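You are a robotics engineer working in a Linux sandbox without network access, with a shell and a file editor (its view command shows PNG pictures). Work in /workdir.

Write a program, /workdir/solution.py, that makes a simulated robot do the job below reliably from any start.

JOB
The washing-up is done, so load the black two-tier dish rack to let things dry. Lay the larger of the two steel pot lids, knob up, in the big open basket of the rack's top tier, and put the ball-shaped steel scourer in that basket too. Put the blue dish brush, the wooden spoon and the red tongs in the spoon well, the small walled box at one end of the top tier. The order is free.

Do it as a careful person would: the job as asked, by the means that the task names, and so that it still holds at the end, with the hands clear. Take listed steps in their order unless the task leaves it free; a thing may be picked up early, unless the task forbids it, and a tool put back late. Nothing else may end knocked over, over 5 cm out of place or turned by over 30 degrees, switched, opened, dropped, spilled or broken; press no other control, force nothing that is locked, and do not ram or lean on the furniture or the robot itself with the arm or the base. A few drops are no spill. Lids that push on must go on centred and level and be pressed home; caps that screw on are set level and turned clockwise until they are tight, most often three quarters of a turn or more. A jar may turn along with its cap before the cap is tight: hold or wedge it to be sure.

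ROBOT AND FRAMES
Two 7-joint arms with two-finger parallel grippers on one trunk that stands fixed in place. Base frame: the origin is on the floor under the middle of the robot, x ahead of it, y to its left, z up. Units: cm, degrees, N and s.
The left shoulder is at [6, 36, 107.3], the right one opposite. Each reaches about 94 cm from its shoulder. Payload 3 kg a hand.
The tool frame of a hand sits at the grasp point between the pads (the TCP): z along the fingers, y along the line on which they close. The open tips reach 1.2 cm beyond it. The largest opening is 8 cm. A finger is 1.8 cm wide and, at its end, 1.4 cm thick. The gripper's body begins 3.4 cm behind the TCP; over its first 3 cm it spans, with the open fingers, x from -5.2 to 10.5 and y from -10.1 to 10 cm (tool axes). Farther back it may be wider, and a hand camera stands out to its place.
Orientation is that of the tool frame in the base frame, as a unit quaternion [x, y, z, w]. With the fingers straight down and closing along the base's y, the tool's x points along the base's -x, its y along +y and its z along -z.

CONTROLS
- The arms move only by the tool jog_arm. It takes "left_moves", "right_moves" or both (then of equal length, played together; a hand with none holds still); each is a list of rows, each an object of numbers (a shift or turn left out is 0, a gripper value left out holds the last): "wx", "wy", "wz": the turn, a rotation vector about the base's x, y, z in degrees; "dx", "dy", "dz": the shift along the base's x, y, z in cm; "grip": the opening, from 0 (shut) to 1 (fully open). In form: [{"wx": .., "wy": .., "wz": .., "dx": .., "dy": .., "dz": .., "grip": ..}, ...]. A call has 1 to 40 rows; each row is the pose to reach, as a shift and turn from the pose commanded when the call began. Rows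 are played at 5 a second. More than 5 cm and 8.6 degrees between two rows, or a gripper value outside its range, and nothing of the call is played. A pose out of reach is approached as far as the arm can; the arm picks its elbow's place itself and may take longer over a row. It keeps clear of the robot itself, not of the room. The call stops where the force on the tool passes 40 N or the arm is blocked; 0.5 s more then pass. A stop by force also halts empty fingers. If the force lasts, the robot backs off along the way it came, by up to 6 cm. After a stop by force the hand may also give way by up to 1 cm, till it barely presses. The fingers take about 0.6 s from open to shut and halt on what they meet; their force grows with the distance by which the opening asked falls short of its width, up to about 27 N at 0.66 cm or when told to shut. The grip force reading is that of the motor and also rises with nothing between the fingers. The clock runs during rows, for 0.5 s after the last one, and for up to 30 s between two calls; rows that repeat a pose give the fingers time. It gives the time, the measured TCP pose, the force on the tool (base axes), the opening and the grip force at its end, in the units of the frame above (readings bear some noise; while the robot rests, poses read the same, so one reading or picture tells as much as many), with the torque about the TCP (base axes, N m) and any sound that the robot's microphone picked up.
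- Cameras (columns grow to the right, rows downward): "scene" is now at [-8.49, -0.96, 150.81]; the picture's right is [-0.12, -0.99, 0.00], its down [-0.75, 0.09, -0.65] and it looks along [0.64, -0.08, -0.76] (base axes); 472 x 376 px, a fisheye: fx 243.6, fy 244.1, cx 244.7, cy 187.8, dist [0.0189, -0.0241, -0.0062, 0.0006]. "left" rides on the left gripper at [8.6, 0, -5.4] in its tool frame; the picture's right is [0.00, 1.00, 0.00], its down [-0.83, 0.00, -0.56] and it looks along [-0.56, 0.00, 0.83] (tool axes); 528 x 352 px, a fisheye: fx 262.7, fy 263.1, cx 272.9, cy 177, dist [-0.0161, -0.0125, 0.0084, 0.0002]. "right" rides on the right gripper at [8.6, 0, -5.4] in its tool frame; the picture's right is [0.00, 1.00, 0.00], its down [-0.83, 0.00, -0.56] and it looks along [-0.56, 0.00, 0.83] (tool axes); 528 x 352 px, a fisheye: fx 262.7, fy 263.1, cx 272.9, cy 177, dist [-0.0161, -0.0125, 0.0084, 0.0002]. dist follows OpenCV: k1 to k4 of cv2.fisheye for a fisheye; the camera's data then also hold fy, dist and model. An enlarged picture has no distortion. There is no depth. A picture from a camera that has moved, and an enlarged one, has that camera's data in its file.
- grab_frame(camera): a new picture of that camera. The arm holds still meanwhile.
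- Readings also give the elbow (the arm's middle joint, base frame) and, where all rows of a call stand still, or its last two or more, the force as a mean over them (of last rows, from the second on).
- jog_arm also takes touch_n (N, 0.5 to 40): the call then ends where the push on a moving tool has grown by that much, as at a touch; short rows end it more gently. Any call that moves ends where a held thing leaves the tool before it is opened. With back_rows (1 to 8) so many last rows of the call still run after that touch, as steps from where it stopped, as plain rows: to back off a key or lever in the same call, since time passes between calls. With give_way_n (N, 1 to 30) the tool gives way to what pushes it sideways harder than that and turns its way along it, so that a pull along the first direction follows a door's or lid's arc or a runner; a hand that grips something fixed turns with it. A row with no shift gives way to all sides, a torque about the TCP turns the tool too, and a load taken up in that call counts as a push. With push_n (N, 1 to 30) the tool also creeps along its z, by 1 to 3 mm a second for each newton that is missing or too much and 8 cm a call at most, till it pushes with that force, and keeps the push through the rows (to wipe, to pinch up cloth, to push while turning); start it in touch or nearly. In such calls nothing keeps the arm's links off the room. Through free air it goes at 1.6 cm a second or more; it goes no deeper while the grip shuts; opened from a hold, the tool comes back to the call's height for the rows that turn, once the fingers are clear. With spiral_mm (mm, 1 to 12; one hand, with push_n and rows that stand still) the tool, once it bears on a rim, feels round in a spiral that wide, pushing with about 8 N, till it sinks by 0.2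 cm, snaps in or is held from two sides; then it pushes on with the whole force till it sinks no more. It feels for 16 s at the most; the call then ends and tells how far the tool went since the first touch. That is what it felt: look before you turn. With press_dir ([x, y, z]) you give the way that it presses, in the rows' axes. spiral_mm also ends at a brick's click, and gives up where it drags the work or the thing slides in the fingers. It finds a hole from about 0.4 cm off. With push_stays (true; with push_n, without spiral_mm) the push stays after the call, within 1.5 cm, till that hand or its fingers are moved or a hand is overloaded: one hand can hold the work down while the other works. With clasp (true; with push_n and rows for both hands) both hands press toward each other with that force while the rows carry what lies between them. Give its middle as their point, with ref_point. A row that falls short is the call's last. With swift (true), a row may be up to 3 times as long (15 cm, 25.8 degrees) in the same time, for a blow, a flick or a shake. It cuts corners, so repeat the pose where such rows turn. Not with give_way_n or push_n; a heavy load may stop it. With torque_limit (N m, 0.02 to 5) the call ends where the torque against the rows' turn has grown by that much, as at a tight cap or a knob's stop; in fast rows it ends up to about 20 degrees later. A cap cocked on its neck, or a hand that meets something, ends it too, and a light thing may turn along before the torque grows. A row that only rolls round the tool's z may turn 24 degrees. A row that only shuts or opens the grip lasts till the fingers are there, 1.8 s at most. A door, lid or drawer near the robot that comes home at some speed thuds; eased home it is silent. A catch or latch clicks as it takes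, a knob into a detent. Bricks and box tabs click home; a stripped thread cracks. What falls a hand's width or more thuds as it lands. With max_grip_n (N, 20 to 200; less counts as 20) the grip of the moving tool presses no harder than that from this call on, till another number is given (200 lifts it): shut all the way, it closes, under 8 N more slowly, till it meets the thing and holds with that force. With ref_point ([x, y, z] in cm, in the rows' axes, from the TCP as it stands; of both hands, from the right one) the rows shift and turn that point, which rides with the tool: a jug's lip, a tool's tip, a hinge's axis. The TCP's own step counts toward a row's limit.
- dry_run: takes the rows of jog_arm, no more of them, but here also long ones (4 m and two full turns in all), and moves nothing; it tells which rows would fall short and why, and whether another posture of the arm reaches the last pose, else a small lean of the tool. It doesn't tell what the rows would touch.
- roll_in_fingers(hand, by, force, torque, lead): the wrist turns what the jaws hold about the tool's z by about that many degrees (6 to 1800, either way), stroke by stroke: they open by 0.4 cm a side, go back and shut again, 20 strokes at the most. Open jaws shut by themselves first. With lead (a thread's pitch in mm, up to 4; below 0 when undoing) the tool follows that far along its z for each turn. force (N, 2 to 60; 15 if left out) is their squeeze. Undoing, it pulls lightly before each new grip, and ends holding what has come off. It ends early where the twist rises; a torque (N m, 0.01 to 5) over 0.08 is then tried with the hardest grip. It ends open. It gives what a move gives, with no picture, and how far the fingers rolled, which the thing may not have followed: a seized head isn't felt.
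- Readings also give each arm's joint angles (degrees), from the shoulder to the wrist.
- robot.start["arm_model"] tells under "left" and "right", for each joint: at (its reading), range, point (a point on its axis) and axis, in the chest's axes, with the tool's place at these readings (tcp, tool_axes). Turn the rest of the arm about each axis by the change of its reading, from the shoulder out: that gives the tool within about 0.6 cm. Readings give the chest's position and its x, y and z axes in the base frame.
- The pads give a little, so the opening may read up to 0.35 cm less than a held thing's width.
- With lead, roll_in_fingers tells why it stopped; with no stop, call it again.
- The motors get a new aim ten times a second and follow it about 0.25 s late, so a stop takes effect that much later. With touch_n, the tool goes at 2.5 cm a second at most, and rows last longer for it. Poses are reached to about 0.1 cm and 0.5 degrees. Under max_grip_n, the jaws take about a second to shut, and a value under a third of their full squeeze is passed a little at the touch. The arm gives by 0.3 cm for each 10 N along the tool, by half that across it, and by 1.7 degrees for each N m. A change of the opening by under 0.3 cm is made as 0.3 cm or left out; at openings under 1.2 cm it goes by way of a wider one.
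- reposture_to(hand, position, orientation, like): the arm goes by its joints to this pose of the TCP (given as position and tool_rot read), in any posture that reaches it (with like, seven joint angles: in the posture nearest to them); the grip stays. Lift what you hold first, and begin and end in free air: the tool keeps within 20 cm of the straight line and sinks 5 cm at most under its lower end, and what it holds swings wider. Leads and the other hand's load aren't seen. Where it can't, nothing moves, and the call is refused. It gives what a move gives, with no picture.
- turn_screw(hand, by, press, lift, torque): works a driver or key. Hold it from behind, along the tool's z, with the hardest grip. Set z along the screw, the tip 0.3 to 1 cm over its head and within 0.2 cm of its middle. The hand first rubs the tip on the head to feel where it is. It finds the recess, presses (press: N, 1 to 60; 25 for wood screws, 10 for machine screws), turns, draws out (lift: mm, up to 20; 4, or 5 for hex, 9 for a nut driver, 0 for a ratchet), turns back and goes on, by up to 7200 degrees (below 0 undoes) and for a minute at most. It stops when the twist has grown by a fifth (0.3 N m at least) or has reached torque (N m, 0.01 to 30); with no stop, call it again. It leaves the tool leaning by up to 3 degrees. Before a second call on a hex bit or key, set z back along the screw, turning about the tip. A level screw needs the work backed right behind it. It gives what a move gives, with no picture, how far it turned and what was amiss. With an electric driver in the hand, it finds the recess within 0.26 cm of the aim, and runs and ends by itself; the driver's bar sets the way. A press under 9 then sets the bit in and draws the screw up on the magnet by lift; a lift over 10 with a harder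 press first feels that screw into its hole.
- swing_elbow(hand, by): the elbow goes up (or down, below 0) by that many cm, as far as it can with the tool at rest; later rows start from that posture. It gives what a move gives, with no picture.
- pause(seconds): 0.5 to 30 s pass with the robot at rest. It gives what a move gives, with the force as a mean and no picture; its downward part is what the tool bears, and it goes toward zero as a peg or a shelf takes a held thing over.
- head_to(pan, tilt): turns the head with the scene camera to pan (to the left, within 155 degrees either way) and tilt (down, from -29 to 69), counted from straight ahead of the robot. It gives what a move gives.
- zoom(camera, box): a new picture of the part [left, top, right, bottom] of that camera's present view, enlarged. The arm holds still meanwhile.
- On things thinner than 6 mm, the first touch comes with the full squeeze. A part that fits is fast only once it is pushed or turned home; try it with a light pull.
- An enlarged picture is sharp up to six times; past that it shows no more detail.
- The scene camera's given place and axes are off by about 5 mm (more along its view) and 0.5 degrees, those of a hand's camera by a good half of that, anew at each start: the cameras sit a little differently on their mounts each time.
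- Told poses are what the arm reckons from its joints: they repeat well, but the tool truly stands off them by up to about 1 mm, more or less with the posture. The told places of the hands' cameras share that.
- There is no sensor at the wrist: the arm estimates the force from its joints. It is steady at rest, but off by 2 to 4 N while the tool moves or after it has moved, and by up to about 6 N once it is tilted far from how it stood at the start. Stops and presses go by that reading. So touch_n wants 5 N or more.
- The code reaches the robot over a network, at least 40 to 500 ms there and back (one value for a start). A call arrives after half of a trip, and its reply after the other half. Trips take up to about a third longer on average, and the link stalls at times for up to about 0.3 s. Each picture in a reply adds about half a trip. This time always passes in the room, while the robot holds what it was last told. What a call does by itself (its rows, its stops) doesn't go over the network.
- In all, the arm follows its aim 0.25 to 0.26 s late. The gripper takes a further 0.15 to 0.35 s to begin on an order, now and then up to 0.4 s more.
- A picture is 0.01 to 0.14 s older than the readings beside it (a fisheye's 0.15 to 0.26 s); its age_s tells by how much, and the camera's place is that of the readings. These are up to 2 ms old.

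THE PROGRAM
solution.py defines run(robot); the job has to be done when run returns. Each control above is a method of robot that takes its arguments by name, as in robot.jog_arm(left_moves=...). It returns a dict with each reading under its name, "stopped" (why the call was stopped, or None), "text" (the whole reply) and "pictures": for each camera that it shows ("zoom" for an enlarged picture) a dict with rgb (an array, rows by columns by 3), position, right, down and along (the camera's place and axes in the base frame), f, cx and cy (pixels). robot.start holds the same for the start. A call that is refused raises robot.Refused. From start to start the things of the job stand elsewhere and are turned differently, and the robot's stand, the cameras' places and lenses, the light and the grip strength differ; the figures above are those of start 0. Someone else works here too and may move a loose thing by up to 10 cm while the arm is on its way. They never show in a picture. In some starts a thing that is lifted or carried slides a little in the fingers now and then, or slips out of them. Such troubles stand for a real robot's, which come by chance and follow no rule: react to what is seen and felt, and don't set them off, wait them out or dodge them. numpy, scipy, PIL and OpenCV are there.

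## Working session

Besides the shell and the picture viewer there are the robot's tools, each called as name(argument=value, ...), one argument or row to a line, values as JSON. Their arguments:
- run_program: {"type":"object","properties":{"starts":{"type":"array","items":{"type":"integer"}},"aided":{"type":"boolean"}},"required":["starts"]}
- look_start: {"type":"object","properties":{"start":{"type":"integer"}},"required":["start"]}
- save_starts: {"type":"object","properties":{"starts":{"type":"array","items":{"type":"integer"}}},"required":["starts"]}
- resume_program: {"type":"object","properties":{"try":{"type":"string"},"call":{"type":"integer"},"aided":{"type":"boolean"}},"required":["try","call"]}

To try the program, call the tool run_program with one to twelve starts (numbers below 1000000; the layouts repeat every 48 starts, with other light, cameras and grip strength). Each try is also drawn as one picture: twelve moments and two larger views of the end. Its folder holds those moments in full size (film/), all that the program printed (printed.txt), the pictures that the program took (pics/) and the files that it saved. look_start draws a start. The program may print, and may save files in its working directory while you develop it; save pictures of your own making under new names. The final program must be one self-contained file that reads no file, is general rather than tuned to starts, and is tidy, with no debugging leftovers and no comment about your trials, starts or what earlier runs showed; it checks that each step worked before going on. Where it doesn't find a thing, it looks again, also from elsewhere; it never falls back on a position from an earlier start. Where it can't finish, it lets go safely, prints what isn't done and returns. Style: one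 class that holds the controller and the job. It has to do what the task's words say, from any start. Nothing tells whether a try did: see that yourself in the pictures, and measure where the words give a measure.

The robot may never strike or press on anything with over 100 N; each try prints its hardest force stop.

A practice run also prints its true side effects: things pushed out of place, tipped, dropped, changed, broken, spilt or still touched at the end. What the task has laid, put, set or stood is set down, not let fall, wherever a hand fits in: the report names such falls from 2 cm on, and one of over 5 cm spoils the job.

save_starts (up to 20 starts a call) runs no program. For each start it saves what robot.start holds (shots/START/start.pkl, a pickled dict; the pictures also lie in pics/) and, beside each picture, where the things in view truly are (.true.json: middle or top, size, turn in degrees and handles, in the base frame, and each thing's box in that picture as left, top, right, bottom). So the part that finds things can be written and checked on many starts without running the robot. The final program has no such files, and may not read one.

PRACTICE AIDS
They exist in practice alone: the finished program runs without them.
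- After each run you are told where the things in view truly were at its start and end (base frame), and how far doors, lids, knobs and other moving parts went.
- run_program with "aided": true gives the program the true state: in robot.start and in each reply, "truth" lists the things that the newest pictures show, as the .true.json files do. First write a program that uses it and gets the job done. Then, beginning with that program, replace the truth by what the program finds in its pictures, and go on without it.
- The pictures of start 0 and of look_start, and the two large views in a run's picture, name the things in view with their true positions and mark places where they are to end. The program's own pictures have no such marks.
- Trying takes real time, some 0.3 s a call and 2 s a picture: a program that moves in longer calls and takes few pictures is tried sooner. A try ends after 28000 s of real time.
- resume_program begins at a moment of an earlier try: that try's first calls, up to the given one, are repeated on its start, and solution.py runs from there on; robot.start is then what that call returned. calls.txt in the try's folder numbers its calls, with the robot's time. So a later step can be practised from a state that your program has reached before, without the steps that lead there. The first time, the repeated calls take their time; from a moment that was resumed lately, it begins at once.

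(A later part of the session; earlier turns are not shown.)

```bash
cd /workdir/p && wc -l *.py && cat 1_head.py 2_control.py
```

```text
  319 1_head.py
  204 1b_vision.py
  398 2_control.py
  147 3_vision.py
  163 4_job.py
    4 5_run.py
   15 8_truth.py
  104 9_aided.py
 1354 total
"""Loads the dish rack: large lid and scourer into the basket; spoon, tongs and brush into the spoon well.

Each thing is found by fitting its outline to hand camera pictures from several sides. It is then taken straight
into the rack, or first shifted or pushed to where that can be done, and looked for again after every step.

Lengths are in cm and angles in degrees. A pose is a 4 x 4 matrix in the base frame.
"""
from itertools import product

import cv2
import numpy as np
from scipy import ndimage
from scipy.spatial import cKDTree
from scipy.spatial.transform import Rotation

X, Y, UP = np.eye(3)
HANDS = ('right', 'left')


# Geometry

def unit(v):
    v = np.asarray(v, float)
    return v / np.maximum(np.linalg.norm(v, axis=-1, keepdims=True), 1e-9)


def turn(axis, degrees):
    return Rotation.from_rotvec(unit(axis) * degrees, degrees=True).as_matrix()


def pose(position, rotation=np.eye(3)):
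    T = np.tile(np.eye(4), (*np.shape(position)[:-1], 1, 1))
    T[..., :3, :3], T[..., :3, 3] = rotation, position
    return T


def shifted(T, by):
    T = np.array(T)
    T[..., :3, 3] += by
    return T


def carried(T, points):
    """Points given in the frame T (or in a stack of frames), in the base frame."""
    points = np.asarray(points, float)[..., :3]
    if points.ndim == 1:
        return T[..., :3, :3] @ points + T[..., :3, 3]
    return points @ np.swapaxes(T[..., :3, :3], -1, -2) + T[..., None, :3, 3]


def pointing(origin, direction):
    """The frame whose x runs along the direction and whose y is level."""
    x = unit(direction)
    y = unit(np.cross(UP, x))
    return pose(origin, np.stack([x, y, np.cross(x, y)], -1))


def rolled(degrees):
    return pose([0, 0, 0], turn(X, degrees))


def quarter_roll(T):
    """How far a frame is rolled about its x, to the nearest quarter turn."""
    return 90 * round(np.degrees(np.arctan2(T[2, 1], T[2, 2])) / 90)


def grid(*axes):
    return np.stack(np.meshgrid(*axes, indexing='ij'), -1).astype(float)


def row(first, last, count):
    return np.linspace(first, last, count).tolist()


def ring(radius, count, *rest):
    return [[radius * np.cos(a), radius * np.sin(a), *rest] for a in np.arange(count) * 2 * np.pi / count]


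# The robot. The tables describe the right arm; the left one is its mirror image.

HEAD = np.array([-8.5, 0, 151])
SHOULDER = {'right': np.array([6, -36, 107.3]), 'left': np.array([6, 36, 107.3])}
LINKS = [(0, 0, 0), (0, 0, -90), (0, 31.6, 90), (8.25, 0, 90), (-8.25, 38.4, -90), (0, 0, 90), (8.8, 0, 90)]
JOINT_SIGN = np.array([1, 1, 1, -1, 1, -1, 1.0])
JOINT_ZERO = np.array([0, 0, 0, 0, 0, 180, 0.0])
JOINT_LOW = np.array([-164, -99, -164, 6, -164, -33, -209.0])
JOINT_HIGH = np.array([164, 99, 164, 174, 164, 179, 119.0])
HAND_LENGTH, WRIST_OFFSET, WRIST_REACH = 20.7, 8.8, 70.5
FINGERS_DOWN = np.diag([-1.0, 1.0, -1.0])
FULL_OPENING = 8.0
CAMERA_PLACE = np.array([8.6, 0, -5.4])

# Spheres (x, y, z, radius) that fill the forearm and wrist, by link, and the hand, in the tool frame.
ARM_SPHERES = {
    3: row([0, 0, -5, 6.3], [0, 0, 5, 6.3], 3),
    4: (row([0, 0, -32, 6], [0, 0, -21, 6], 3) + row([0, 4, -17, 5], [0, 8.8, -5, 4.4], 4)
        + row([0, 8.3, 0, 5.2], [0, -1, 0, 5.4], 3)),
    6: row([0, 0, -4, 4.9], [0, 0, 8, 4.7], 4) + [[4.6, 4.6, 8.3, 2.8]],
}
HAND_SPHERES = np.array(
    [s for z in (-5.7, -8, -10.5) for s in row([0, -8, z, 2.3], [0, 8, z, 2.3], 8)]
    + [[x, y, -4.2, 0.8] for x in (-1.3, 1.3) for y in (-9.4, -5, 5, 9.4)]
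    + [[-4.3, 0, -5.1, 0.9], [-3.7, 0, -6.4, 2], [9.2, 0, -6.3, 2.1], [6, 0, -8, 1.2]])


def mirror(hand):
    return np.array([1, -1 if hand == 'left' else 1, 1, 1.0])


def link_frames(hand, joints):
    """The seven link frames and the tool frame for each row of joint angles."""
    angles = np.radians(np.atleast_2d(joints) * JOINT_SIGN + JOINT_ZERO)
    T = pose(SHOULDER['right'])
    frames = []
    for (a, d, twist), angle in zip(LINKS, angles.T):
        ca, sa, c, s = np.cos(np.radians(twist)), np.sin(np.radians(twist)), np.cos(angle), np.sin(angle)
        step = np.tile([[0, 0, 0, a], [0, 0, -sa, -d * sa], [0, 0, ca, d * ca], [0, 0, 0, 1.0]], (len(angle), 1, 1))
        step[:, :3, 0] = np.column_stack([c, s * ca, s * sa])
        step[:, :3, 1] = np.column_stack([-s, c * ca, c * sa])
        T = T @ step
        frames.append(T)
    frames.append(T @ pose([0, 0, HAND_LENGTH], turn(UP, 180)))
    return np.stack(frames, 1) * np.outer(mirror(hand), mirror(hand))


def solve_joints(hand, goals, seeds, rounds):
    """Damped least squares from the seeds: joint angles for the tool poses, and which of them are reached."""
    joints = np.array(seeds, float)
    busy = np.arange(len(joints))
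    for _ in range(rounds):
        frames = link_frames(hand, joints[busy])
        tool, goal = frames[:, 7], goals[busy]
        twist = Rotation.from_matrix(goal[:, :3, :3] @ tool[:, :3, :3].transpose(0, 2, 1)).as_rotvec()
        error = np.hstack([(goal[:, :3, 3] - tool[:, :3, 3]) / 30, twist])
        size = np.linalg.norm(error, axis=1)
        off = size > 2e-3
        busy, frames, error, size = busy[off], frames[off], error[off], size[off]
        if not len(busy):
            break
        axes = frames[:, :7, :3, 2] * JOINT_SIGN[:, None] * mirror(hand)[1]
        J = np.concatenate([np.cross(axes, frames[:, 7:, :3, 3] - frames[:, :7, :3, 3]) / 30, axes], 2)
        error *= np.minimum(1, 0.5 / size)[:, None]
        step = J @ np.linalg.solve(J.transpose(0, 2, 1) @ J + 0.002 * np.eye(6), error[..., None])
        joints[busy] = np.clip(joints[busy] + np.degrees(step[..., 0]), JOINT_LOW + 4, JOINT_HIGH - 4)
    return joints, ~np.isin(np.arange(len(joints)), busy)


def seed_joints(hand, goals, swivels):
    """Rough postures for the tool poses, with the elbow swung aside by the given angles."""
    way = (goals[:, :3, 3] - SHOULDER[hand]) * mirror(hand)[:3]
    seeds = np.tile([0, 30, 0, 70, 0, 80, 0.0], (len(goals), 1))
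    seeds[:, 0] = np.degrees(np.arctan2(way[:, 1], way[:, 0])) - 0.7 * swivels
    seeds[:, 2] = swivels
    left_over = link_frames(hand, seeds)[:, 7, :3, :3].transpose(0, 2, 1) @ goals[:, :3, :3]
    roll = np.arctan2(left_over[:, 1, 0] - left_over[:, 0, 1], left_over[:, 0, 0] + left_over[:, 1, 1])
    middle = (JOINT_LOW[6] + JOINT_HIGH[6]) / 2
    seeds[:, 6] = (np.degrees(roll) * mirror(hand)[1] - middle + 180) % 360 - 180 + middle
    return seeds


def within_reach(hand, tools):
    """The tool poses, drawn level toward the shoulder where the arm would be too short."""
    for _ in range(3):
        along = tools[..., :3, 2]
        flange = tools[..., :3, 3] - HAND_LENGTH * along - SHOULDER[hand]
        wrist = flange - WRIST_OFFSET * unit(np.cross(along, np.cross(flange, along)))
        excess = np.maximum(np.linalg.norm(wrist, axis=-1, keepdims=True) - WRIST_REACH, 0)
        tools = shifted(tools, -excess * unit(wrist * [1, 1, 0]))
    return tools


def fingertips(opening):
    """The outer corners of the fingers' ends."""
    return [[x, y, 1.2] for x in (-0.9, 0.9) for y in (-opening / 2 - 1.4, opening / 2 + 1.4)]


def hand_spheres(opening):
    """The hand with its fingers; these may brush past things, so they count as thin."""
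    fingers = [[0, side * (opening / 2 + out), z, radius]
               for side in (-1, 1) for out, z, radius in ((0.7, 0.3, -0.3), (1.3, -2.2, 0.6))]
    return np.vstack([HAND_SPHERES, fingers])


# The kitchen and the rack. The rack's frame stands on the counter under the middle of its top rim, with x
# toward its back and y toward the end that has the spoon well.

COUNTER = 86.0
COUNTER_FRONT = -13.3
RIM_X, RIM_Y, RIM_TOP, RIM_TUBE = 13.75, 22.75, 27.4, 0.7
TIER_FLOOR, ARCH_TOP = 17.6, 22.2
DIVIDER_Y, WELL_BACK, WELL_FRONT = 7.95, 1.05, -10.65
RACK_BOXES = np.array([
    [[-15.7, -23.2, 0], [14, 23.2, 8]],
    [[-RIM_X, -RIM_Y, 0], [RIM_X, RIM_Y, TIER_FLOOR]],
    [[-RIM_X, -RIM_Y, 0], [-12.2, RIM_Y, RIM_TOP]],
    [[12.3, -RIM_Y, 0], [RIM_X, RIM_Y, RIM_TOP]],
    [[-RIM_X, -RIM_Y, 0], [RIM_X, -21.35, RIM_TOP]],
    [[-RIM_X, 21.35, 0], [RIM_X, RIM_Y, RIM_TOP]],
    [[-RIM_X, DIVIDER_Y - 0.2, 0], [RIM_X, DIVIDER_Y + 0.2, 25.8]],
    [[WELL_BACK - 0.2, DIVIDER_Y, 0], [WELL_BACK + 0.2, RIM_Y, 25.3]],
])
TRAVEL_HEIGHT = COUNTER + RIM_TOP + 9

# The things. A round thing's frame is at the middle of its underside. A utensil's frame is at its foot (bowl,
# head or hinge: the heavy end, which goes into the well), with x along it.

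LID, SCOURER, SPOON, TONGS, BRUSH = THINGS = 'large lid', 'scourer', 'wooden spoon', 'tongs', 'dish brush'
RACK, WIRES = 'dish rack', 'scourer from close by'
ROUND = (LID, SCOURER)
LID_RADIUS, LEG_ANGLE = 10.7, 6.7
LENGTH = {TONGS: 28.0, BRUSH: 25.3, SPOON: 29.8}
BRUSH_SPINE = [[x, 0, np.interp(x, [4, 8, 11, 18], [0.3, 0.8, 0.7, 0])] for x in np.linspace(5, 24, 14)]


def leg_frame(side):
    return pose([0, 0.25 * side, 0], turn(UP, side * LEG_ANGLE))


def on_legs(points):
    """Points given along one leg of the tongs, with y outward, on both legs."""
    return [point for side in (-1, 1) for point in carried(leg_frame(side), np.multiply(points, [1, side, 1])).tolist()]


def mirrored(points):
    return [[x, side * y, z] for x, y, z in points for side in (-1, 1)]


def balls(centres, radius):
    return [[*centre, radius] for centre in centres]


def rim_outline(outward):
    corner = np.array([RIM_X, RIM_Y]) + outward
    sides = row([-corner[0], -20], [-corner[0], 20], 20) + row([-11, -corner[1]], [11, -corner[1]], 16)
    return [[side * x, side * y, RIM_TOP - RIM_TUBE] for x, y in sides for side in (-1, 1)]


def well_outline(outward):
    return (row([-10, DIVIDER_Y - outward, 25.8], [10, DIVIDER_Y - outward, 25.8], 10)
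            + row([WELL_BACK + outward, 10, 25.3], [WELL_BACK + outward, 19, 25.3], 5))


# Spheres (x, y, z, radius) that fill each thing.
SHAPES = {name: np.array(spheres) for name, spheres in {
    LID: ring(LID_RADIUS - 0.8, 28, 0.8, 0.8) + ring(6, 14, 1.5, 1.5) + [[0, 0, 3.6, 2.2]],
    SCOURER: ring(1.4, 8, 1.75, 1.75),
    TONGS: balls(on_legs(row([3, 0, 0], [27, 0, 0], 14) + row([25.5, 0, -0.7], [25.5, 0, 0.7], 2)), 0.8)
    + row([1.2, 0, -0.4, 1.1], [1.2, 0, 0.4, 1.1], 2),
    BRUSH: balls(ring(1.1, 6, -1.1) + np.array([2.6, 0, 0]), 1.7) + balls(BRUSH_SPINE, 0.8),
    SPOON: balls(mirrored([[3, 1.5, 0.2], [5.5, 1.5, 0.2], [0.9, 0.4, 0.2]]), 0.8)
    + balls(row([8, 0, 0], [29.2, 0, 0], 14), 0.55),
}.items()}

# What each thing looks like: points that show its colour, and points beside them that do not.
OUTLINES = {
    RACK: (rim_outline(-1.9) + rim_outline(-1.3) + 2 * well_outline(-0.7) + 2 * well_outline(0.7),
           rim_outline(-0.3) + rim_outline(0.4) + 4 * well_outline(0)),
    LID: (ring(10.2, 36, 0.8) + ring(3.6, 8, 3.5), ring(11.2, 36, 0.8) + ring(1.5, 16, 5.6)),
    SCOURER: (ring(2, 12, 2.2) + ring(0.9, 4, 3), ring(4.4, 16, 1.6)),
    WIRES: (ring(1.7, 12, 3.3) + ring(3.1, 20, 2.2), ring(4.3, 20, 1.7) + ring(0.3, 8, 3.2)),
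    TONGS: (on_legs(row([4, 0, -0.5], [17.3, 0, -0.5], 7) + row([4, 0, 0.5], [17.3, 0, 0.5], 7)
                    + row([23.2, 0, 0], [27.5, 0, 0], 4) + [[25.5, 0, -1], [25.5, 0, 1]]) + [[1, 0, 1.4], [1, 0, -1.4]],
            on_legs(row([18.8, 0, 0], [21.6, 0, 0], 3) + [[29, 0, 0], [30, 0, 0]])),
    BRUSH: (BRUSH_SPINE + mirrored(row([12, 0.6, 0.6], [23.5, 0.7, 0], 5)) + list(ring(1.5, 8, 0.2) + 2.7 * X),
            mirrored(row([8, 1.9, 0.7], [24, 2, 0], 5)
                     + [[26, 0.3, 0], [27, 0.3, 0], [-0.4, 0.3, 0.2], [2.7, 3, 0.2]])),
    SPOON: (row([1, 0, 0.2], [29.2, 0, 0], 20) + mirrored([[2, 1.3, 0.6], [4.2, 1.8, 0.6], [6.4, 1.3, 0.6]]),
            mirrored(row([10, 1.5, 0], [28, 1.5, 0], 6)
                     + [[30.5, 0.2, 0], [31.5, 0.2, 0], [-0.7, 0.3, 0.6], [4.2, 3.2, 0.6]])),
}

# The fingers' opening on coming down, their range in a proper hold, and how much wider they go to let go.
PICK_OPENING = {LID: 8, SCOURER: 8, TONGS: 4.4, BRUSH: 5, SPOON: 4}
HELD_WIDTH = {LID: (3.3, 4.8), SCOURER: (2.0, 7.0), TONGS: (0.15, 3.3), BRUSH: (0.7, 3.2), SPOON: (0.6, 1.6)}
RELEASE_SLACK = {LID: 2.8, SCOURER: 6, TONGS: 1.5, BRUSH: 1.4, SPOON: 1.3}

# A finger fits between the tongs' legs from this far from the hinge on, with the fingers opened by this much.
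LEGS_PART, LEG_OPENING = 11, 2.6

# For each utensil: how far from its foot it may be held (best first) to go into the well, or just to be shifted,
# and its lane in the well, as the rack's x at the foot and at the rim that it leans on.
HOLDS = {TONGS: (18.4, 22.4, 16.6), BRUSH: (19, 17.5, 20.5), SPOON: (21, 19, 23)}
OTHER_HOLDS = {TONGS: (14, 12, 6), BRUSH: (15, 12, 8), SPOON: (13, 16)}
LANES = {SPOON: (-8.5, -8.4), TONGS: (-0.9, -1.9), BRUSH: (-4.3, -5.8)}
MOST_STEPS = 12


def middle(name):
    return LENGTH[name] / 2 * X if name in LENGTH else np.zeros(3)


def undersides(name, poses):
    """The height of the lowest point of each sphere of the thing."""
    return carried(poses, SHAPES[name])[..., 2] - SHAPES[name][:, 3]


def laid_flat(name, place):
    """The thing at rest on the counter, with its middle, heading and upper side as they are at this place."""
    if name in ROUND:
        return pose([*place[:2, 3], COUNTER])
    heading = unit(place[:3, 0] * [1, 1, 0]) + np.outer(np.linspace(-0.2, 0.2, 41), UP)
    poses = pointing(np.zeros_like(heading), heading) @ rolled(quarter_roll(place)) @ pose(-middle(name))
    lowest = undersides(name, poses).min(1)
    return shifted(poses[lowest.argmax()], [*carried(place, middle(name))[:2], COUNTER - lowest.max()])


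def leaning_in_well(name, roll, above_rim):
    """The utensil in the rack's frame, with its foot by the divider and its shaft that far above the rim."""
    foot_x, rim_x = LANES[name]
    radii = SHAPES[name][:, 3]
    for slope in np.radians(np.arange(30, 65)):
        goal = pointing([foot_x, 0, 0], [rim_x - foot_x, 13, 13 * np.tan(slope)]) @ rolled(roll)
        _, left, low = (carried(goal, SHAPES[name]) - radii[:, None]).min(0)
        goal = shifted(goal, [0, DIVIDER_Y + 1.1 - left, TIER_FLOOR - low])
        _, y, z = (carried(goal, SHAPES[name]) - [0, RIM_Y - RIM_TUBE, RIM_TOP - RIM_TUBE]).T
        along, above = y * np.cos(slope) + z * np.sin(slope), z * np.cos(slope) - y * np.sin(slope)
        if (above - radii)[np.abs(along) < 1.5].min() > RIM_TUBE + above_rim:
            break
    return goal


class DishRackJob:
    """The controller and the job. A step that did not work raises RuntimeError."""

    def __init__(self, robot):
        self.robot = robot
        self.state = robot.start
        self.rack = None
        self.counter_tone = {}  # by camera
        self.surveys = {}  # the sets of views of each zone since anything was last handled
        self.relief = {}  # points on what stands in each zone of the counter
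        self.likely_zone = {name: 'right' if name == TONGS else 'left' for name in THINGS}
< truncated lines 343-485 >
...ape(*shape, -1, 7), cost.reshape(shape)

    def avoid_all_but(self, name=None, place=None, generous=True):
        """Takes what stands on the counter and lies in the rack as clutter, except for the thing at this place.

        If generous, tall things, which are seen only in part, are padded; if not, the flattest ones are left out.
        """
        points = np.vstack([np.empty((0, 3)), *self.relief.values()])
        if name:
            distance = np.linalg.norm(points[:, None, :2] - carried(place, SHAPES[name])[:, :2], axis=2)
            points = points[(distance - SHAPES[name][:, 3]).min(1) > 2.2]
        if generous:
            tall = points[points[:, 2] > COUNTER + 6.5]
            points = np.vstack([points, tall + [-1, -3, 1.5], tall + [-1, 3, 1.5]])
        else:
            points = points[points[:, 2] > COUNTER + 1.2]
        for other, at in self.stowed.items():
            points = np.vstack([points, carried(at, SHAPES[other]) + (SHAPES[other][:, 3:] - 0.5) * UP])
        self.clutter = cKDTree(points)

    @staticmethod
    def bars(name, place, spot):
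        """Where the fingers can close on a utensil at this distance from its foot: level frames along the parts,
        each with the rolls of the hand that suit it.

        The tongs are taken by one leg where a finger fits between the two. The pads turn them square to
        themselves, which has to lift the other leg.
        """
        if name != TONGS or spot < LEGS_PART:
            height = np.interp(spot, *np.array(BRUSH_SPINE)[:, [0, 2]].T) if name == BRUSH else 0
            return [(pointing(carried(place, [spot, 0, height]), place[:3, 0]), (-10, 0, 10))]
        legs = [place @ leg_frame(side) @ pose([spot, 0, 0]) for side in (-1, 1)]
        legs = [pointing(leg[:3, 3], leg[:3, 0]) for leg in legs]
        if quarter_roll(place) % 180:
            return [(max(legs, key=lambda leg: leg[2, 3]), range(-30, 31, 10))]
        return [(leg, np.sign((other - leg)[:3, 3] @ leg[:3, 1]) * np.array([0, 10, 20, 30]))
                for leg, other in zip(legs, legs[::-1])]

    @staticmethod
    def pick_opening(name, place, spot):
        between_legs = name == TONGS and spot > LEGS_PART and not quarter_roll(place) % 180
        return LEG_OPENING if between_legs else PICK_OPENING[name]

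    def grasps(self, name, place, anywhere):
        """The ways to take a thing: the tool pose on coming down, that in the thing's frame once held, and a cost.

        A utensil that goes into the well must be held far from its foot; else it may be held anywhere.
        """
        options = []
        if name in ROUND:
            for yaw, lean in product(range(0, 360, 15), (0, -18, 18)):
                hold = pose([0, 0, 5 if name == LID else 2.1], turn(UP, yaw) @ turn(Y, lean) @ FINGERS_DOWN)
                options.append((place @ hold, hold, abs(lean) / 9))
            return options
        ground = max(COUNTER, undersides(name, place).min() - 0.3)
        body, radii = carried(place, SHAPES[name]), SHAPES[name][:, 3]
        spots = OTHER_HOLDS[name] + HOLDS[name] if anywhere else HOLDS[name]
        pitches = (-16, 0, 16) if anywhere else (-10, 0, 8, 16, 24)
        for (rank, spot), yaw, pitch in product(enumerate(spots), (0, 180), pitches):
            stance = pose([0, 0, 0], turn(Y, pitch) @ turn(UP, yaw) @ FINGERS_DOWN)
            tips = fingertips(self.pick_opening(name, place, spot))
            for bar, rolls in self.bars(name, place, spot):
                for roll in rolls:
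                    grasp = bar @ rolled(roll) @ stance
                    short = max((carried(grasp, tips)[:, 2].min() - ground - 0.13) / grasp[2, 2], -0.2)
                    grasp = grasp @ pose([0, 0, -short])
                    held = bar @ stance @ pose([0, 0, -short]) if name == TONGS else grasp
                    centres = carried(grasp, HAND_SPHERES)
                    gaps = np.minimum((np.linalg.norm(centres[:, None] - body, axis=2) - radii).min(1),
                                      centres[:, 2] - ground - 0.6)
                    deep_enough = short < (1.3 if name == TONGS else 1.1)
                    if deep_enough and grasp[2, 2] < -0.6 and (gaps - HAND_SPHERES[:, 3]).min() > 0.3:
                        cost = 0.7 * rank + (roll / 12) ** 2 + (max(short, 0) / 0.7) ** 2
                        options.append((grasp, np.linalg.inv(place) @ held, cost))
        return options

    def rack_goals(self, name, place):
        """Poses of a thing in the rack, their costs, and the shifts that lead out from there."""
        if name in ROUND:
            spots = [[0.2, -3.8, ARCH_TOP - 0.6]] if name == LID else [[0.8, -17.4, z] for z in (19.5, 20.3)]
            goals = [pose(spot, turn(UP, yaw)) for spot in spots for yaw in range(0, 360, 15)]
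            costs = [8 * (goal[2, 3] - spots[0][2]) for goal in goals]
            way_out = [[0, 0, 3], [0, 0, RIM_TOP + 9 - spots[0][2]]]
        else:
            # The fingers must stay clear of the handles that are already there.
            beside = self.stowed.keys() - {*ROUND}
            above_rim = 2.8 if BRUSH in beside or name == BRUSH and beside else 0.8 if beside else 0.5
            rolls = np.arange(-30, 31, 10)
            goals = [leaning_in_well(name, quarter_roll(place) + roll, above_rim) for roll in rolls]
            costs = (rolls / 12) ** 2
            inward = (WELL_FRONT + WELL_BACK) / 2 - LANES[name][0]
            way_out = [[0.2 * inward, 1, 4.5], [0.3 * inward, 7, 16 + 4.5 * len(beside)]]
        return self.rack @ np.array(goals), costs, np.array(way_out) @ self.rack[:3, :3].T

    def away_from_rack(self, name, place):
        """The shift that takes a thing on the counter clear of the rack's end."""
        gap = (self.rack_gap(carried(place, SHAPES[name])) - SHAPES[name][:, 3]).min()
        side = 0 if self.is_in_rack(name, place) else np.sign(self.in_rack_frame(name, place)[1])
        return self.rack[:3, 1] * side * np.clip(4 - gap, 0, 3)

    def plan_pick(self, hand, name, place, anywhere=False):
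        """The ways in which the hand can take the thing, best first, as (cost, hold, tool poses, joint angles)."""
        options = self.grasps(name, place, anywhere)
        if not options:
            return []
        low, holds, costs = map(np.array, zip(*options))
        costs = costs + self.chance.uniform(0, 2, len(costs)) * min(self.setbacks[name], 3)
        rise = max(TRAVEL_HEIGHT + (4 if name in ROUND else 8) - low[0, 2, 3], 12)
        away = self.away_from_rack(name, place)
        paths = np.stack([low] + [within_reach(hand, shifted(low, away + up * UP)) for up in (7, rise)], 1)
        joints, cost = self.postures(hand, paths, hand_spheres(PICK_OPENING[name]), self.margin)
        body, radii = carried(place, SHAPES[name]), SHAPES[name][:, 3]
        lifts = np.linspace(paths[:, 1] - low, paths[:, 2] - low, 12)[..., None, :3, 3]
        gaps = (self.rack_gap(body + lifts) - radii).min((0, 2))
        too_near = (gaps < 1.5) & (not anywhere and not self.is_in_rack(name, place))
        costs = costs + np.where(too_near, np.inf, np.maximum(4 - gaps, 0) ** 2)
        ways = [(cost[i].min() + costs[i], holds[i], paths[i], joints[i, cost[i].argmin()]) for i in range(len(paths))]
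        return sorted((way for way in ways if np.isfinite(way[0])), key=lambda way: way[0])

    def plan_move(self, hand, name, picks, goals, goal_costs, way_out, stage=2):
        """The best way to go on from one of the picks to one of the goals, or None.

        Both paths run from the thing outward; the arm crosses over between their poses of the given stage.
        """
        best = None
        for first in range(0, len(picks), 8):
            batch = picks[first:first + 8]
            if best and best['cost'] < batch[0][0] + 3:
                break
            low = np.array([goal @ hold for _, hold, _, _ in batch for goal in goals])
            paths = np.stack([low, shifted(low, way_out[0]), within_reach(hand, shifted(low, way_out[1]))], 1)
            joints, costs = self.postures(hand, paths, hand_spheres(6.6 if name in ROUND else 2.6), 0.3, (-30, 0, 30))
            options = []
            for i, posture in zip(*np.nonzero(np.isfinite(costs))):
                pick = batch[i // len(goals)]
                swing = np.abs(joints[i, posture, stage] - pick[3][stage]).sum()
                cost = pick[0] + costs[i, posture] + goal_costs[i % len(goals)] + swing / 100
                options.append((cost, pick, paths[i], joints[i, posture]))
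            options.sort(key=lambda option: option[0])
            for cost, (_, hold, pick_path, pick_joints), put_path, put_joints in options[:12]:
                load = np.column_stack([carried(np.linalg.inv(hold), SHAPES[name]), SHAPES[name][:, 3]])
                way = np.linspace(pick_joints[stage], put_joints[stage], 20)
                room = self.arm_room(hand, way, np.vstack([HAND_SPHERES, load])).min()
                cost += max(3 - room, 0) ** 2
                if room > self.margin and (not best or cost < best['cost']):
                    best = dict(cost=cost, hand=hand, hold=hold, stage=stage, pick=pick_path, pick_joints=pick_joints,
                                put=put_path, put_joints=put_joints)
        return best

    @staticmethod
    def hands_for(place):
        return sorted(HANDS, key=lambda hand: np.linalg.norm(SHOULDER[hand] - place[:3, 3]))

    def plan_stowing(self, name, place):
        """A move from the place straight into the rack, or None. Only the right arm reaches the basket."""
        for hand in ['right'] if name in ROUND else self.hands_for(place):
            plan = self.plan_move(hand, name, self.plan_pick(hand, name, place), *self.rack_goals(name, place))
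            if plan:
                return plan
        return None

    def is_free_spot(self, name, place):
        """Whether the thing could lie there on the counter."""
        centres = carried(place, SHAPES[name])
        depth = carried(np.linalg.inv(self.rack), centres)[:, 0] - COUNTER_FRONT
        return depth.mean() > 5.5 and depth.min() > -4 and self.room(centres, SHAPES[name][:, 3]) > 0.8

    def plan_relay(self, name, place):
        """A move to a spot on the counter from where the thing can be stowed, or None."""
        picks = {hand: self.plan_pick(hand, name, place, anywhere=True) for hand in self.hands_for(place)}
        if not any(picks.values()):
            return None
        if name in ROUND:
            spots = [self.rack @ pose([x, y, 0]) for x, y in product((-1, -4, -7), (36, 39, 43))]
        else:
            side = np.sign(self.in_rack_frame(name, place)[1])
            lying = rolled(quarter_roll(place)) @ pose(-middle(name))
            spots = [laid_flat(name, self.rack @ pose([x, side * y, 0], turn(UP, yaw)) @ lying)
                     for x, y, yaw in product((-2, 4), (41, 47, 56), range(0, 360, 45))]
            spots.sort(key=lambda spot: np.linalg.norm(carried(spot - place, SHAPES[name]), axis=1).mean())
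        ranked = []
        for index, spot in enumerate([spot for spot in spots if self.is_free_spot(name, spot)][:10]):
            onward = self.plan_stowing(name, spot)
            if onward:
                ranked.append((onward['cost'] + 0.4 * index, spot))
        ranked.sort(key=lambda option: option[0])
        way_out = np.outer([7, TRAVEL_HEIGHT - COUNTER], UP)
        for stage, (_, spot), hand in product((1, 2), ranked[:4], picks):
            yaws = range(-180, 180, 30) if name in ROUND else [0]
            goals = np.array([spot @ pose([0, 0, 0], turn(UP, yaw)) for yaw in yaws])
            plan = self.plan_move(hand, name, picks[hand], goals, np.zeros(len(goals)), way_out, stage)
            if plan:
                return plan
        return None

    def plan_push(self, name, place):
        """A push with shut fingers that swings a utensil round its foot to where it can be taken, or None."""
        if name in ROUND or undersides(name, place).min() > COUNTER + 1:
            return None
        hand = self.hands_for(place)[0]
        level = pointing([*place[:2, 3], COUNTER], place[:3, 0] * [1, 1, 0])
        ways = []
        for angle in (10, -10, 16, -16, 24, -24, 32, -32):
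            swung = level @ pose([0, 0, 0], turn(UP, angle))
            after = swung @ np.linalg.inv(level) @ place
            picks = self.plan_pick(hand, name, after, anywhere=True)
            spheres = SHAPES[name][SHAPES[name][:, 0] > 14]
            if not picks or self.room(carried(after, spheres), spheres[:, 3]) < 0.5:
                continue
            # The fingers go between the legs of tongs that stand on edge, and behind anything else.
            side = np.sign(angle)
            between = name == TONGS and not quarter_roll(place) % 180
            paths, costs = [], []
            for spot, yaw, lean, pitch in product((21, 24), (90, -90), (0, 14, 28, 42), (-10, 0, 10)):
                stance = level[:3, :3] @ turn(X, -side * lean) @ turn(Y, pitch) @ turn(UP, yaw) @ FINGERS_DOWN
                contact = (0.118 * spot + 0.2 if between else -1.2) - 1.1 - lean / 50
                height = COUNTER + 0.3 - (fingertips(0) @ stance.T)[:, 2].min()
                begin, end = (pose([*carried(at, [spot, side * y, 0])[:2], height], stance)
                              for at, y in ((level, contact - 0.7), (swung, contact)))
                if (carried(begin, HAND_SPHERES)[:, 2] - HAND_SPHERES[:, 3]).min() > COUNTER + 0.8:
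                    outward = 0.3 * np.sin(np.radians(lean)) * side * level[:3, 1]
                    above = [within_reach(hand, shifted(at, up * UP + 7 * outward))
                             for at, up in product((begin, end), (7, 35))]
                    paths.append([above[1], above[0], begin, end, above[2], above[3]])
                    costs.append([lean / 8])
            if not paths:
                continue
            joints, cost = self.postures(hand, np.array(paths), hand_spheres(0), self.margin)
            cost += costs
            i, posture = np.unravel_index(cost.argmin(), cost.shape)
            ways.append(dict(cost=picks[0][0] + cost[i, posture] + abs(angle) / 4, hand=hand, push=paths[i],
                             joints=joints[i, posture]))
        return min((way for way in ways if np.isfinite(way['cost'])), key=lambda way: way['cost'], default=None)

    def plan_step(self, name, place, generous=True):
        """The next step that brings the thing nearer to the rack, with ample clearance if that can be had, or None."""
        self.avoid_all_but(name, place, generous)
        for margin, planner in product((1.0, 0.2), (self.plan_stowing, self.plan_relay, self.plan_push)):
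            self.margin = margin
            plan = planner(name, place)
            if plan:
                return dict(plan, into_rack=planner == self.plan_stowing)
        return None
```

```bash
cd /workdir/p && cat 4_job.py 5_run.py
```

```text
    # Handling

    def is_holding(self, hand):
        return self.width(hand) > 0.15 and self.state[f'{hand}_finger_force'] > 5

    def check_held(self, hand):
        if not self.is_holding(hand):
            raise RuntimeError('it has left the fingers')

    def feel_to(self, hand, goal, tolerance=0.6, speed=4):
        """Moves on gently, and fails if the hand meets something before the goal."""
        for _ in range(2):
            if self.jog(hand, goal, speed, touch_n=8) < tolerance:
                return
        raise RuntimeError(f'the {hand} hand met something on its way')

    def pick(self, name, place, plan):
        hand, (low, hover, high) = plan['hand'], plan['pick']
        self.travel(hand, plan['pick_joints'][2])
        self.grip(hand, self.pick_opening(name, place, plan['hold'][0, 3]))
        self.jog(hand, hover)
        low = self.recheck(hand, name, place) @ low
        self.jog(hand, shifted(low, 4.5 * UP))
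        self.feel_to(hand, low)
        for _ in range(2):
            if self.state['stopped']:
                self.jog(hand, shifted(self.tool(hand), 0.12 * UP))
            self.grip(hand, 0)
            if not self.state['stopped']:
                break
        if not HELD_WIDTH[name][0] < self.width(hand) < HELD_WIDTH[name][1]:
            raise RuntimeError(f'the fingers did not take it (opening {self.width(hand)} cm)')
        for goal in (hover, high)[:plan['stage']]:
            self.jog(hand, goal, 10)
            self.check_held(hand)

    def carry(self, name, place, plan):
        """Brings the held thing above its goal. Returns the plan, made anew if a utensil has shifted on the way."""
        hand = plan['hand']
        self.reposture(hand, plan['put_joints'][plan['stage']])
        self.check_held(hand)
        if name in ROUND or not plan['into_rack']:
            return plan
        hold = self.measure_hold(hand, name, plan['hold'])
        if np.linalg.norm((np.linalg.inv(hold) - np.linalg.inv(plan['hold']))[:3, 3]) < 1.5:
            return plan
        here = (0, hold, None, np.tile(self.joints(hand), (3, 1)))
        anew = self.plan_move(hand, name, [here], *self.rack_goals(name, place))
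        if not anew:
            raise RuntimeError('it has shifted in the fingers')
        self.reposture(hand, anew['put_joints'][2])
        self.check_held(hand)
        return dict(anew, into_rack=True)

    def set_down(self, hand, name, path, early, sink=0.8):
        """Lowers the held thing until it touches, at most so much earlier than planned, lets go and draws back."""
        low, near, high = path
        self.feel_to(hand, near)
        self.check_held(hand)
        if self.jog(hand, shifted(low, -sink * UP), 1.5, touch_n=6) > sink + early:
            self.feel_to(hand, shifted(low, -sink * UP), sink + early, 1.5)
        self.grip(hand, self.width(hand) + RELEASE_SLACK[name])
        self.jog(hand, within_reach(hand, shifted(self.tool(hand), 4.5 * UP)), 4, touch_n=10)
        self.jog(hand, high)

    def move(self, name, place, plan):
        """Picks the thing up and sets it down at its goal; if that cannot be done, it goes back to its place."""
        hand, stage, way = plan['hand'], plan['stage'], plan
        self.pick(name, place, plan)
        try:
            way = self.carry(name, place, plan)
            self.set_down(hand, name, way['put'], early=2.5 if name in ROUND else 3.5,
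                          sink=0 if name == SCOURER and plan['into_rack'] else 0.8)
        except RuntimeError:
            if self.is_holding(hand):
                self.jog(hand, way['put'][stage])
                self.reposture(hand, plan['pick_joints'][stage])
                self.set_down(hand, name, plan['pick'], early=5, sink=0.3)
            raise

    def push(self, name, place, plan):
        hand, (_, hover, begin, end, after, high) = plan['hand'], plan['push']
        self.travel(hand, plan['joints'][0])
        self.jog(hand, hover)
        correction = self.recheck(hand, name, place)
        self.grip(hand, 0)
        self.feel_to(hand, correction @ begin)
        self.feel_to(hand, correction @ end, 3)
        self.jog(hand, after)
        self.jog(hand, high)

    def back_off(self, hand, name):
        """Lets go of whatever the hand may hold and raises it."""
        self.grip(hand, self.width(hand) + RELEASE_SLACK[name])
        now = self.tool(hand)
        self.jog(hand, within_reach(hand, shifted(now, max(TRAVEL_HEIGHT + 3 - now[2, 3], 0) * UP)))

    # The job

    def take_step(self, name, place):
        plan = self.plan_step(name, place)
        if not plan:
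            place = self.find(name, least_looks=2)
            plan = self.plan_step(name, place) or self.plan_step(name, place, generous=False)
        if not plan:
            raise RuntimeError('the hands cannot get at it')
        hand = plan['hand']
        self.steps[name] += 1
        self.surveys.clear()
        self.make_way_for(hand)
        try:
            if 'push' in plan:
                self.push(name, place, plan)
            else:
                self.move(name, place, plan)
                self.likely_zone[name] = self.zone_of(plan['put'][0][:3, 3])
        except RuntimeError as setback:
            print(f'{name}: {setback}')
            self.setbacks[name] += 1
            self.likely_zone[name] = self.zone_of(self.tool(hand)[:3, 3])
            self.back_off(hand, name)
            self.surveys['rack'] = [self.survey('rack', 0)]

    def stow(self, name):
        """Takes steps with the thing until it is seen in its place in the rack."""
        place = self.find(name)
        while not self.is_stowed(name, place):
            self.stowed.pop(name, None)
            if self.steps[name] >= MOST_STEPS:
                raise RuntimeError('it could not be put in its place')
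            self.take_step(name, place)
            place = self.find(name)
        self.stowed[name] = place

    def load_rack(self):
        """Goes through the things until a whole round has needed no handling. Returns what is not done, and why."""
        while True:
            undone, steps_before = {}, sum(self.steps.values())
            for name in THINGS:
                try:
                    self.stow(name)
                except RuntimeError as reason:
                    undone[name] = reason
            if sum(self.steps.values()) == steps_before:
                return undone

    def run(self):
        try:
            self.find_rack()
            self.watch_well()
            undone = self.load_rack()
        except RuntimeError as reason:
            undone = dict.fromkeys(THINGS, reason)
        for hand in HANDS:
            try:
                self.park(hand)
            except RuntimeError as reason:
                undone[f'drawing back the {hand} hand'] = reason
        for what, reason in undone.items():
            print(f'Not done: {what}: {reason}')
        if not undone:
            print('The rack is loaded.')


def run(robot):
    DishRackJob(robot).run()
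```

```bash
cd /workdir/p && cat 1b_vision.py | head -0; sed -n 305,319p 1_head.py; sed -n 1,175p 2_control.py
```

```text
def leaning_in_well(name, roll, above_rim):
    """The utensil in the rack's frame, with its foot by the divider and its shaft that far above the rim."""
    foot_x, rim_x = LANES[name]
    radii = SHAPES[name][:, 3]
    for slope in np.radians(np.arange(30, 65)):
        goal = pointing([foot_x, 0, 0], [rim_x - foot_x, 13, 13 * np.tan(slope)]) @ rolled(roll)
        _, left, low = (carried(goal, SHAPES[name]) - radii[:, None]).min(0)
        goal = shifted(goal, [0, DIVIDER_Y + 1.1 - left, TIER_FLOOR - low])
        _, y, z = (carried(goal, SHAPES[name]) - [0, RIM_Y - RIM_TUBE, RIM_TOP - RIM_TUBE]).T
        along, above = y * np.cos(slope) + z * np.sin(slope), z * np.cos(slope) - y * np.sin(slope)
        if (above - radii)[np.abs(along) < 1.5].min() > RIM_TUBE + above_rim:
            break
    return goal


class DishRackJob:
    """The controller and the job. A step that did not work raises RuntimeError."""

    def __init__(self, robot):
        self.robot = robot
        self.state = robot.start
        self.rack = None
        self.counter_tone = {}  # by camera
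        self.surveys = {}  # the sets of views of each zone since anything was last handled
        self.relief = {}  # points on what stands in each zone of the counter
        self.likely_zone = {name: 'right' if name == TONGS else 'left' for name in THINGS}
        self.stowed = {}  # the poses of the things that were seen in their places
        self.clutter = None
        self.margin = 1.0
        self.steps = dict.fromkeys(THINGS, 0)
        self.setbacks = dict.fromkeys(THINGS, 0)
        self.chance = np.random.default_rng(0)

    # Controller

    def command(self, control, **arguments):
        try:
            self.state = getattr(self.robot, control)(**arguments)
        except self.robot.Refused as refusal:
            raise RuntimeError(f'{control} was refused: {refusal}') from refusal

    def tool(self, hand):
        return pose(self.state[f'{hand}_position'], Rotation.from_quat(self.state[f'{hand}_tool_rot']).as_matrix())

    def joints(self, hand):
        return np.array(self.state[f'{hand}_joint angles'])

    def width(self, hand):
        return self.state[f'{hand}_gripper_width']

    def jog(self, hand, goal, speed=12, **options):
        """Moves the tool in a straight line and returns how far it ended from the goal."""
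        start = self.tool(hand)
        shift = goal[:3, 3] - start[:3, 3]
        twist = Rotation.from_matrix(goal[:3, :3] @ start[:3, :3].T).as_rotvec(degrees=True)
        count = min(40, int(max(5 * np.linalg.norm(shift) / speed, np.linalg.norm(twist) / 6)) + 1)
        rows = [dict(zip(('dx', 'dy', 'dz', 'wx', 'wy', 'wz'), (np.r_[shift, twist] * k / count).tolist()))
                for k in range(1, count + 1)]
        self.command('jog_arm', **{f'{hand}_moves': rows}, **options)
        return np.linalg.norm(goal[:3, 3] - self.tool(hand)[:3, 3])

    def grip(self, hand, opening):
        self.command('jog_arm', **{f'{hand}_moves': [{'grip': min(opening / FULL_OPENING, 1)}] * 2})

    def reposture(self, hand, joints, stride=75):
        """Goes to the joint angles along a straight line in joint space, in shorter stages where one is refused."""
        start = self.joints(hand)
        for stage in np.linspace(start, joints, int(np.abs(joints - start).max() / stride) + 2)[1:]:
            goal = link_frames(hand, stage)[0, 7]
            try:
                self.command('reposture_to', hand=hand, position=goal[:3, 3].tolist(), like=stage.tolist(),
                             orientation=Rotation.from_matrix(goal[:3, :3]).as_quat().tolist())
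            except RuntimeError:
                if stride > 20:
                    self.reposture(hand, stage, stride / 2)
                else:
                    self.jog(hand, goal)
            if np.linalg.norm(goal[:3, 3] - self.tool(hand)[:3, 3]) > 2:
                raise RuntimeError(f'the {hand} arm was stopped on its way: {self.state["stopped"]}')

    def travel(self, hand, joints):
        """Takes the empty hand to the joint angles, by way of a raised posture if something is in the way."""
        start = self.joints(hand)
        if np.abs(joints - start).max() < 1:
            return
        raised = (start + joints) / 2
        raised[[1, 3, 5]] = -10, 85, 105
        for stages in ([start, joints], [start, raised, joints]):
            way = np.vstack([np.linspace(a, b, 16)[1:] for a, b in zip(stages, stages[1:])])
            room = self.arm_room(hand, way, hand_spheres(FULL_OPENING))
            if room.min() > min(3, room[0] - 0.5, room[-1] - 0.5):
                for stage in stages[1:]:
                    self.reposture(hand, stage)
                return
        raise RuntimeError(f'the {hand} arm has no free way')

    def go_to(self, hand, goal):
        goal = within_reach(hand, goal)
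        joints, cost = self.postures(hand, goal[None, None], hand_spheres(FULL_OPENING), 2)
        cost = cost[0] + 0.01 * np.abs(joints[0, :, 0] - self.joints(hand)).sum(1)
        if not np.isfinite(cost.min()):
            raise RuntimeError(f'the {hand} arm cannot get to {goal[:3, 3].round()}')
        self.travel(hand, joints[0, cost.argmin(), 0])

    def park(self, hand):
        self.go_to(hand, pose(np.array([40, -48, TRAVEL_HEIGHT + 8]) * mirror(hand)[:3], FINGERS_DOWN))

    def make_way_for(self, hand):
        self.park('left' if hand == 'right' else 'right')

    # Planning

    def in_rack_frame(self, name, place):
        return carried(np.linalg.inv(self.rack) @ place, middle(name))

    def is_in_rack(self, name, place):
        return self.zone_of(carried(place, middle(name))) == 'rack'

    def rack_gap(self, points):
        local = (points - self.rack[:3, 3]) @ self.rack[:3, :3]
        return np.min([np.linalg.norm(local - np.clip(local, *box), axis=-1) for box in RACK_BOXES], axis=0)

    def room(self, centres, radii):
        """The least clearance of each set of spheres from the counter, the rack and the clutter."""
        gap = np.minimum(centres[..., 2] - COUNTER + 3, 12)
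        if self.rack is not None:
            gap = np.minimum(gap, self.rack_gap(centres))
        if self.clutter is not None:
            gap = np.minimum(gap, self.clutter.query(centres, distance_upper_bound=10)[0])
        return (gap - radii).min(-1)

    def arm_room(self, hand, joints, on_tool):
        """The clearance of the arm and of the spheres that ride on its tool, for each row of joint angles."""
        frames = link_frames(hand, joints)
        room = self.room(carried(frames[:, 7], on_tool), on_tool[:, 3])
        for link, spheres in ARM_SPHERES.items():
            spheres = np.array(spheres) * mirror(hand)
            room = np.minimum(room, self.room(carried(frames[:, link], spheres), spheres[:, 3] + 0.7))
        return room

    def postures(self, hand, paths, on_tool, margin, swivels=(-50, -25, 0, 25, 50)):
        """Follows each path of tool poses with several elbow postures.

        Returns the joint angles [path, posture, pose] and the cost [path, posture], which is infinite where the
        arm cannot follow or would touch something.
        """
        shape = len(paths), len(swivels)
        paths = np.repeat(paths, len(swivels), axis=0)
        joints = np.zeros((*paths.shape[:2], 7))
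        cost = np.full(len(paths), np.inf)
        live = np.arange(len(paths))
        now = seed_joints(hand, paths[:, 0], np.tile(swivels, shape[0]))
        worst = np.zeros(len(paths))
        for step in np.arange(0, paths.shape[1] - 0.9, 0.5):
            goals = paths[live, int(step)]
            goals = shifted(goals, (paths[live, int(step + 0.5), :3, 3] - goals[:, :3, 3]) / 2)
            now, reached = solve_joints(hand, goals, now, 12 if step else 30)
            room = self.arm_room(hand, now, on_tool)
            play = np.minimum(now - JOINT_LOW, JOINT_HIGH - now)
            strain = (np.maximum(3.5 - room, 0) ** 2 + (np.maximum(20 - play, 0) ** 2).sum(1) / 60
                      + (now[:, 4] / 70) ** 2 + (now[:, 2] / 90) ** 2)
            worst[live] = np.maximum(worst[live], strain)
            joints[live, int(step + 0.5)] = now
            good = reached & (room > margin)
            live, now = live[good], now[good]
            if not len(live):
                break
        cost[live] = worst[live]
        return joints.reshape(*shape, -1, 7), cost.reshape(shape)

    def avoid_all_but(self, name=None, place=None, generous=True):
        """Takes what stands on the counter and lies in the rack as clutter, except for the thing at this place.

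        If generous, tall things, which are seen only in part, are padded; if not, the flattest ones are left out.
        """
        points = np.vstack([np.empty((0, 3)), *self.relief.values()])
        if name:
            distance = np.linalg.norm(points[:, None, :2] - carried(place, SHAPES[name])[:, :2], axis=2)
            points = points[(distance - SHAPES[name][:, 3]).min(1) > 2.2]
        if generous:
            tall = points[points[:, 2] > COUNTER + 6.5]
            points = np.vstack([points, tall + [-1, -3, 1.5], tall + [-1, 3, 1.5]])
        else:
            points = points[points[:, 2] > COUNTER + 1.2]
        for other, at in self.stowed.items():
            points = np.vstack([points, carried(at, SHAPES[other]) + (SHAPES[other][:, 3:] - 0.5) * UP])
        self.clutter = cKDTree(points)
```

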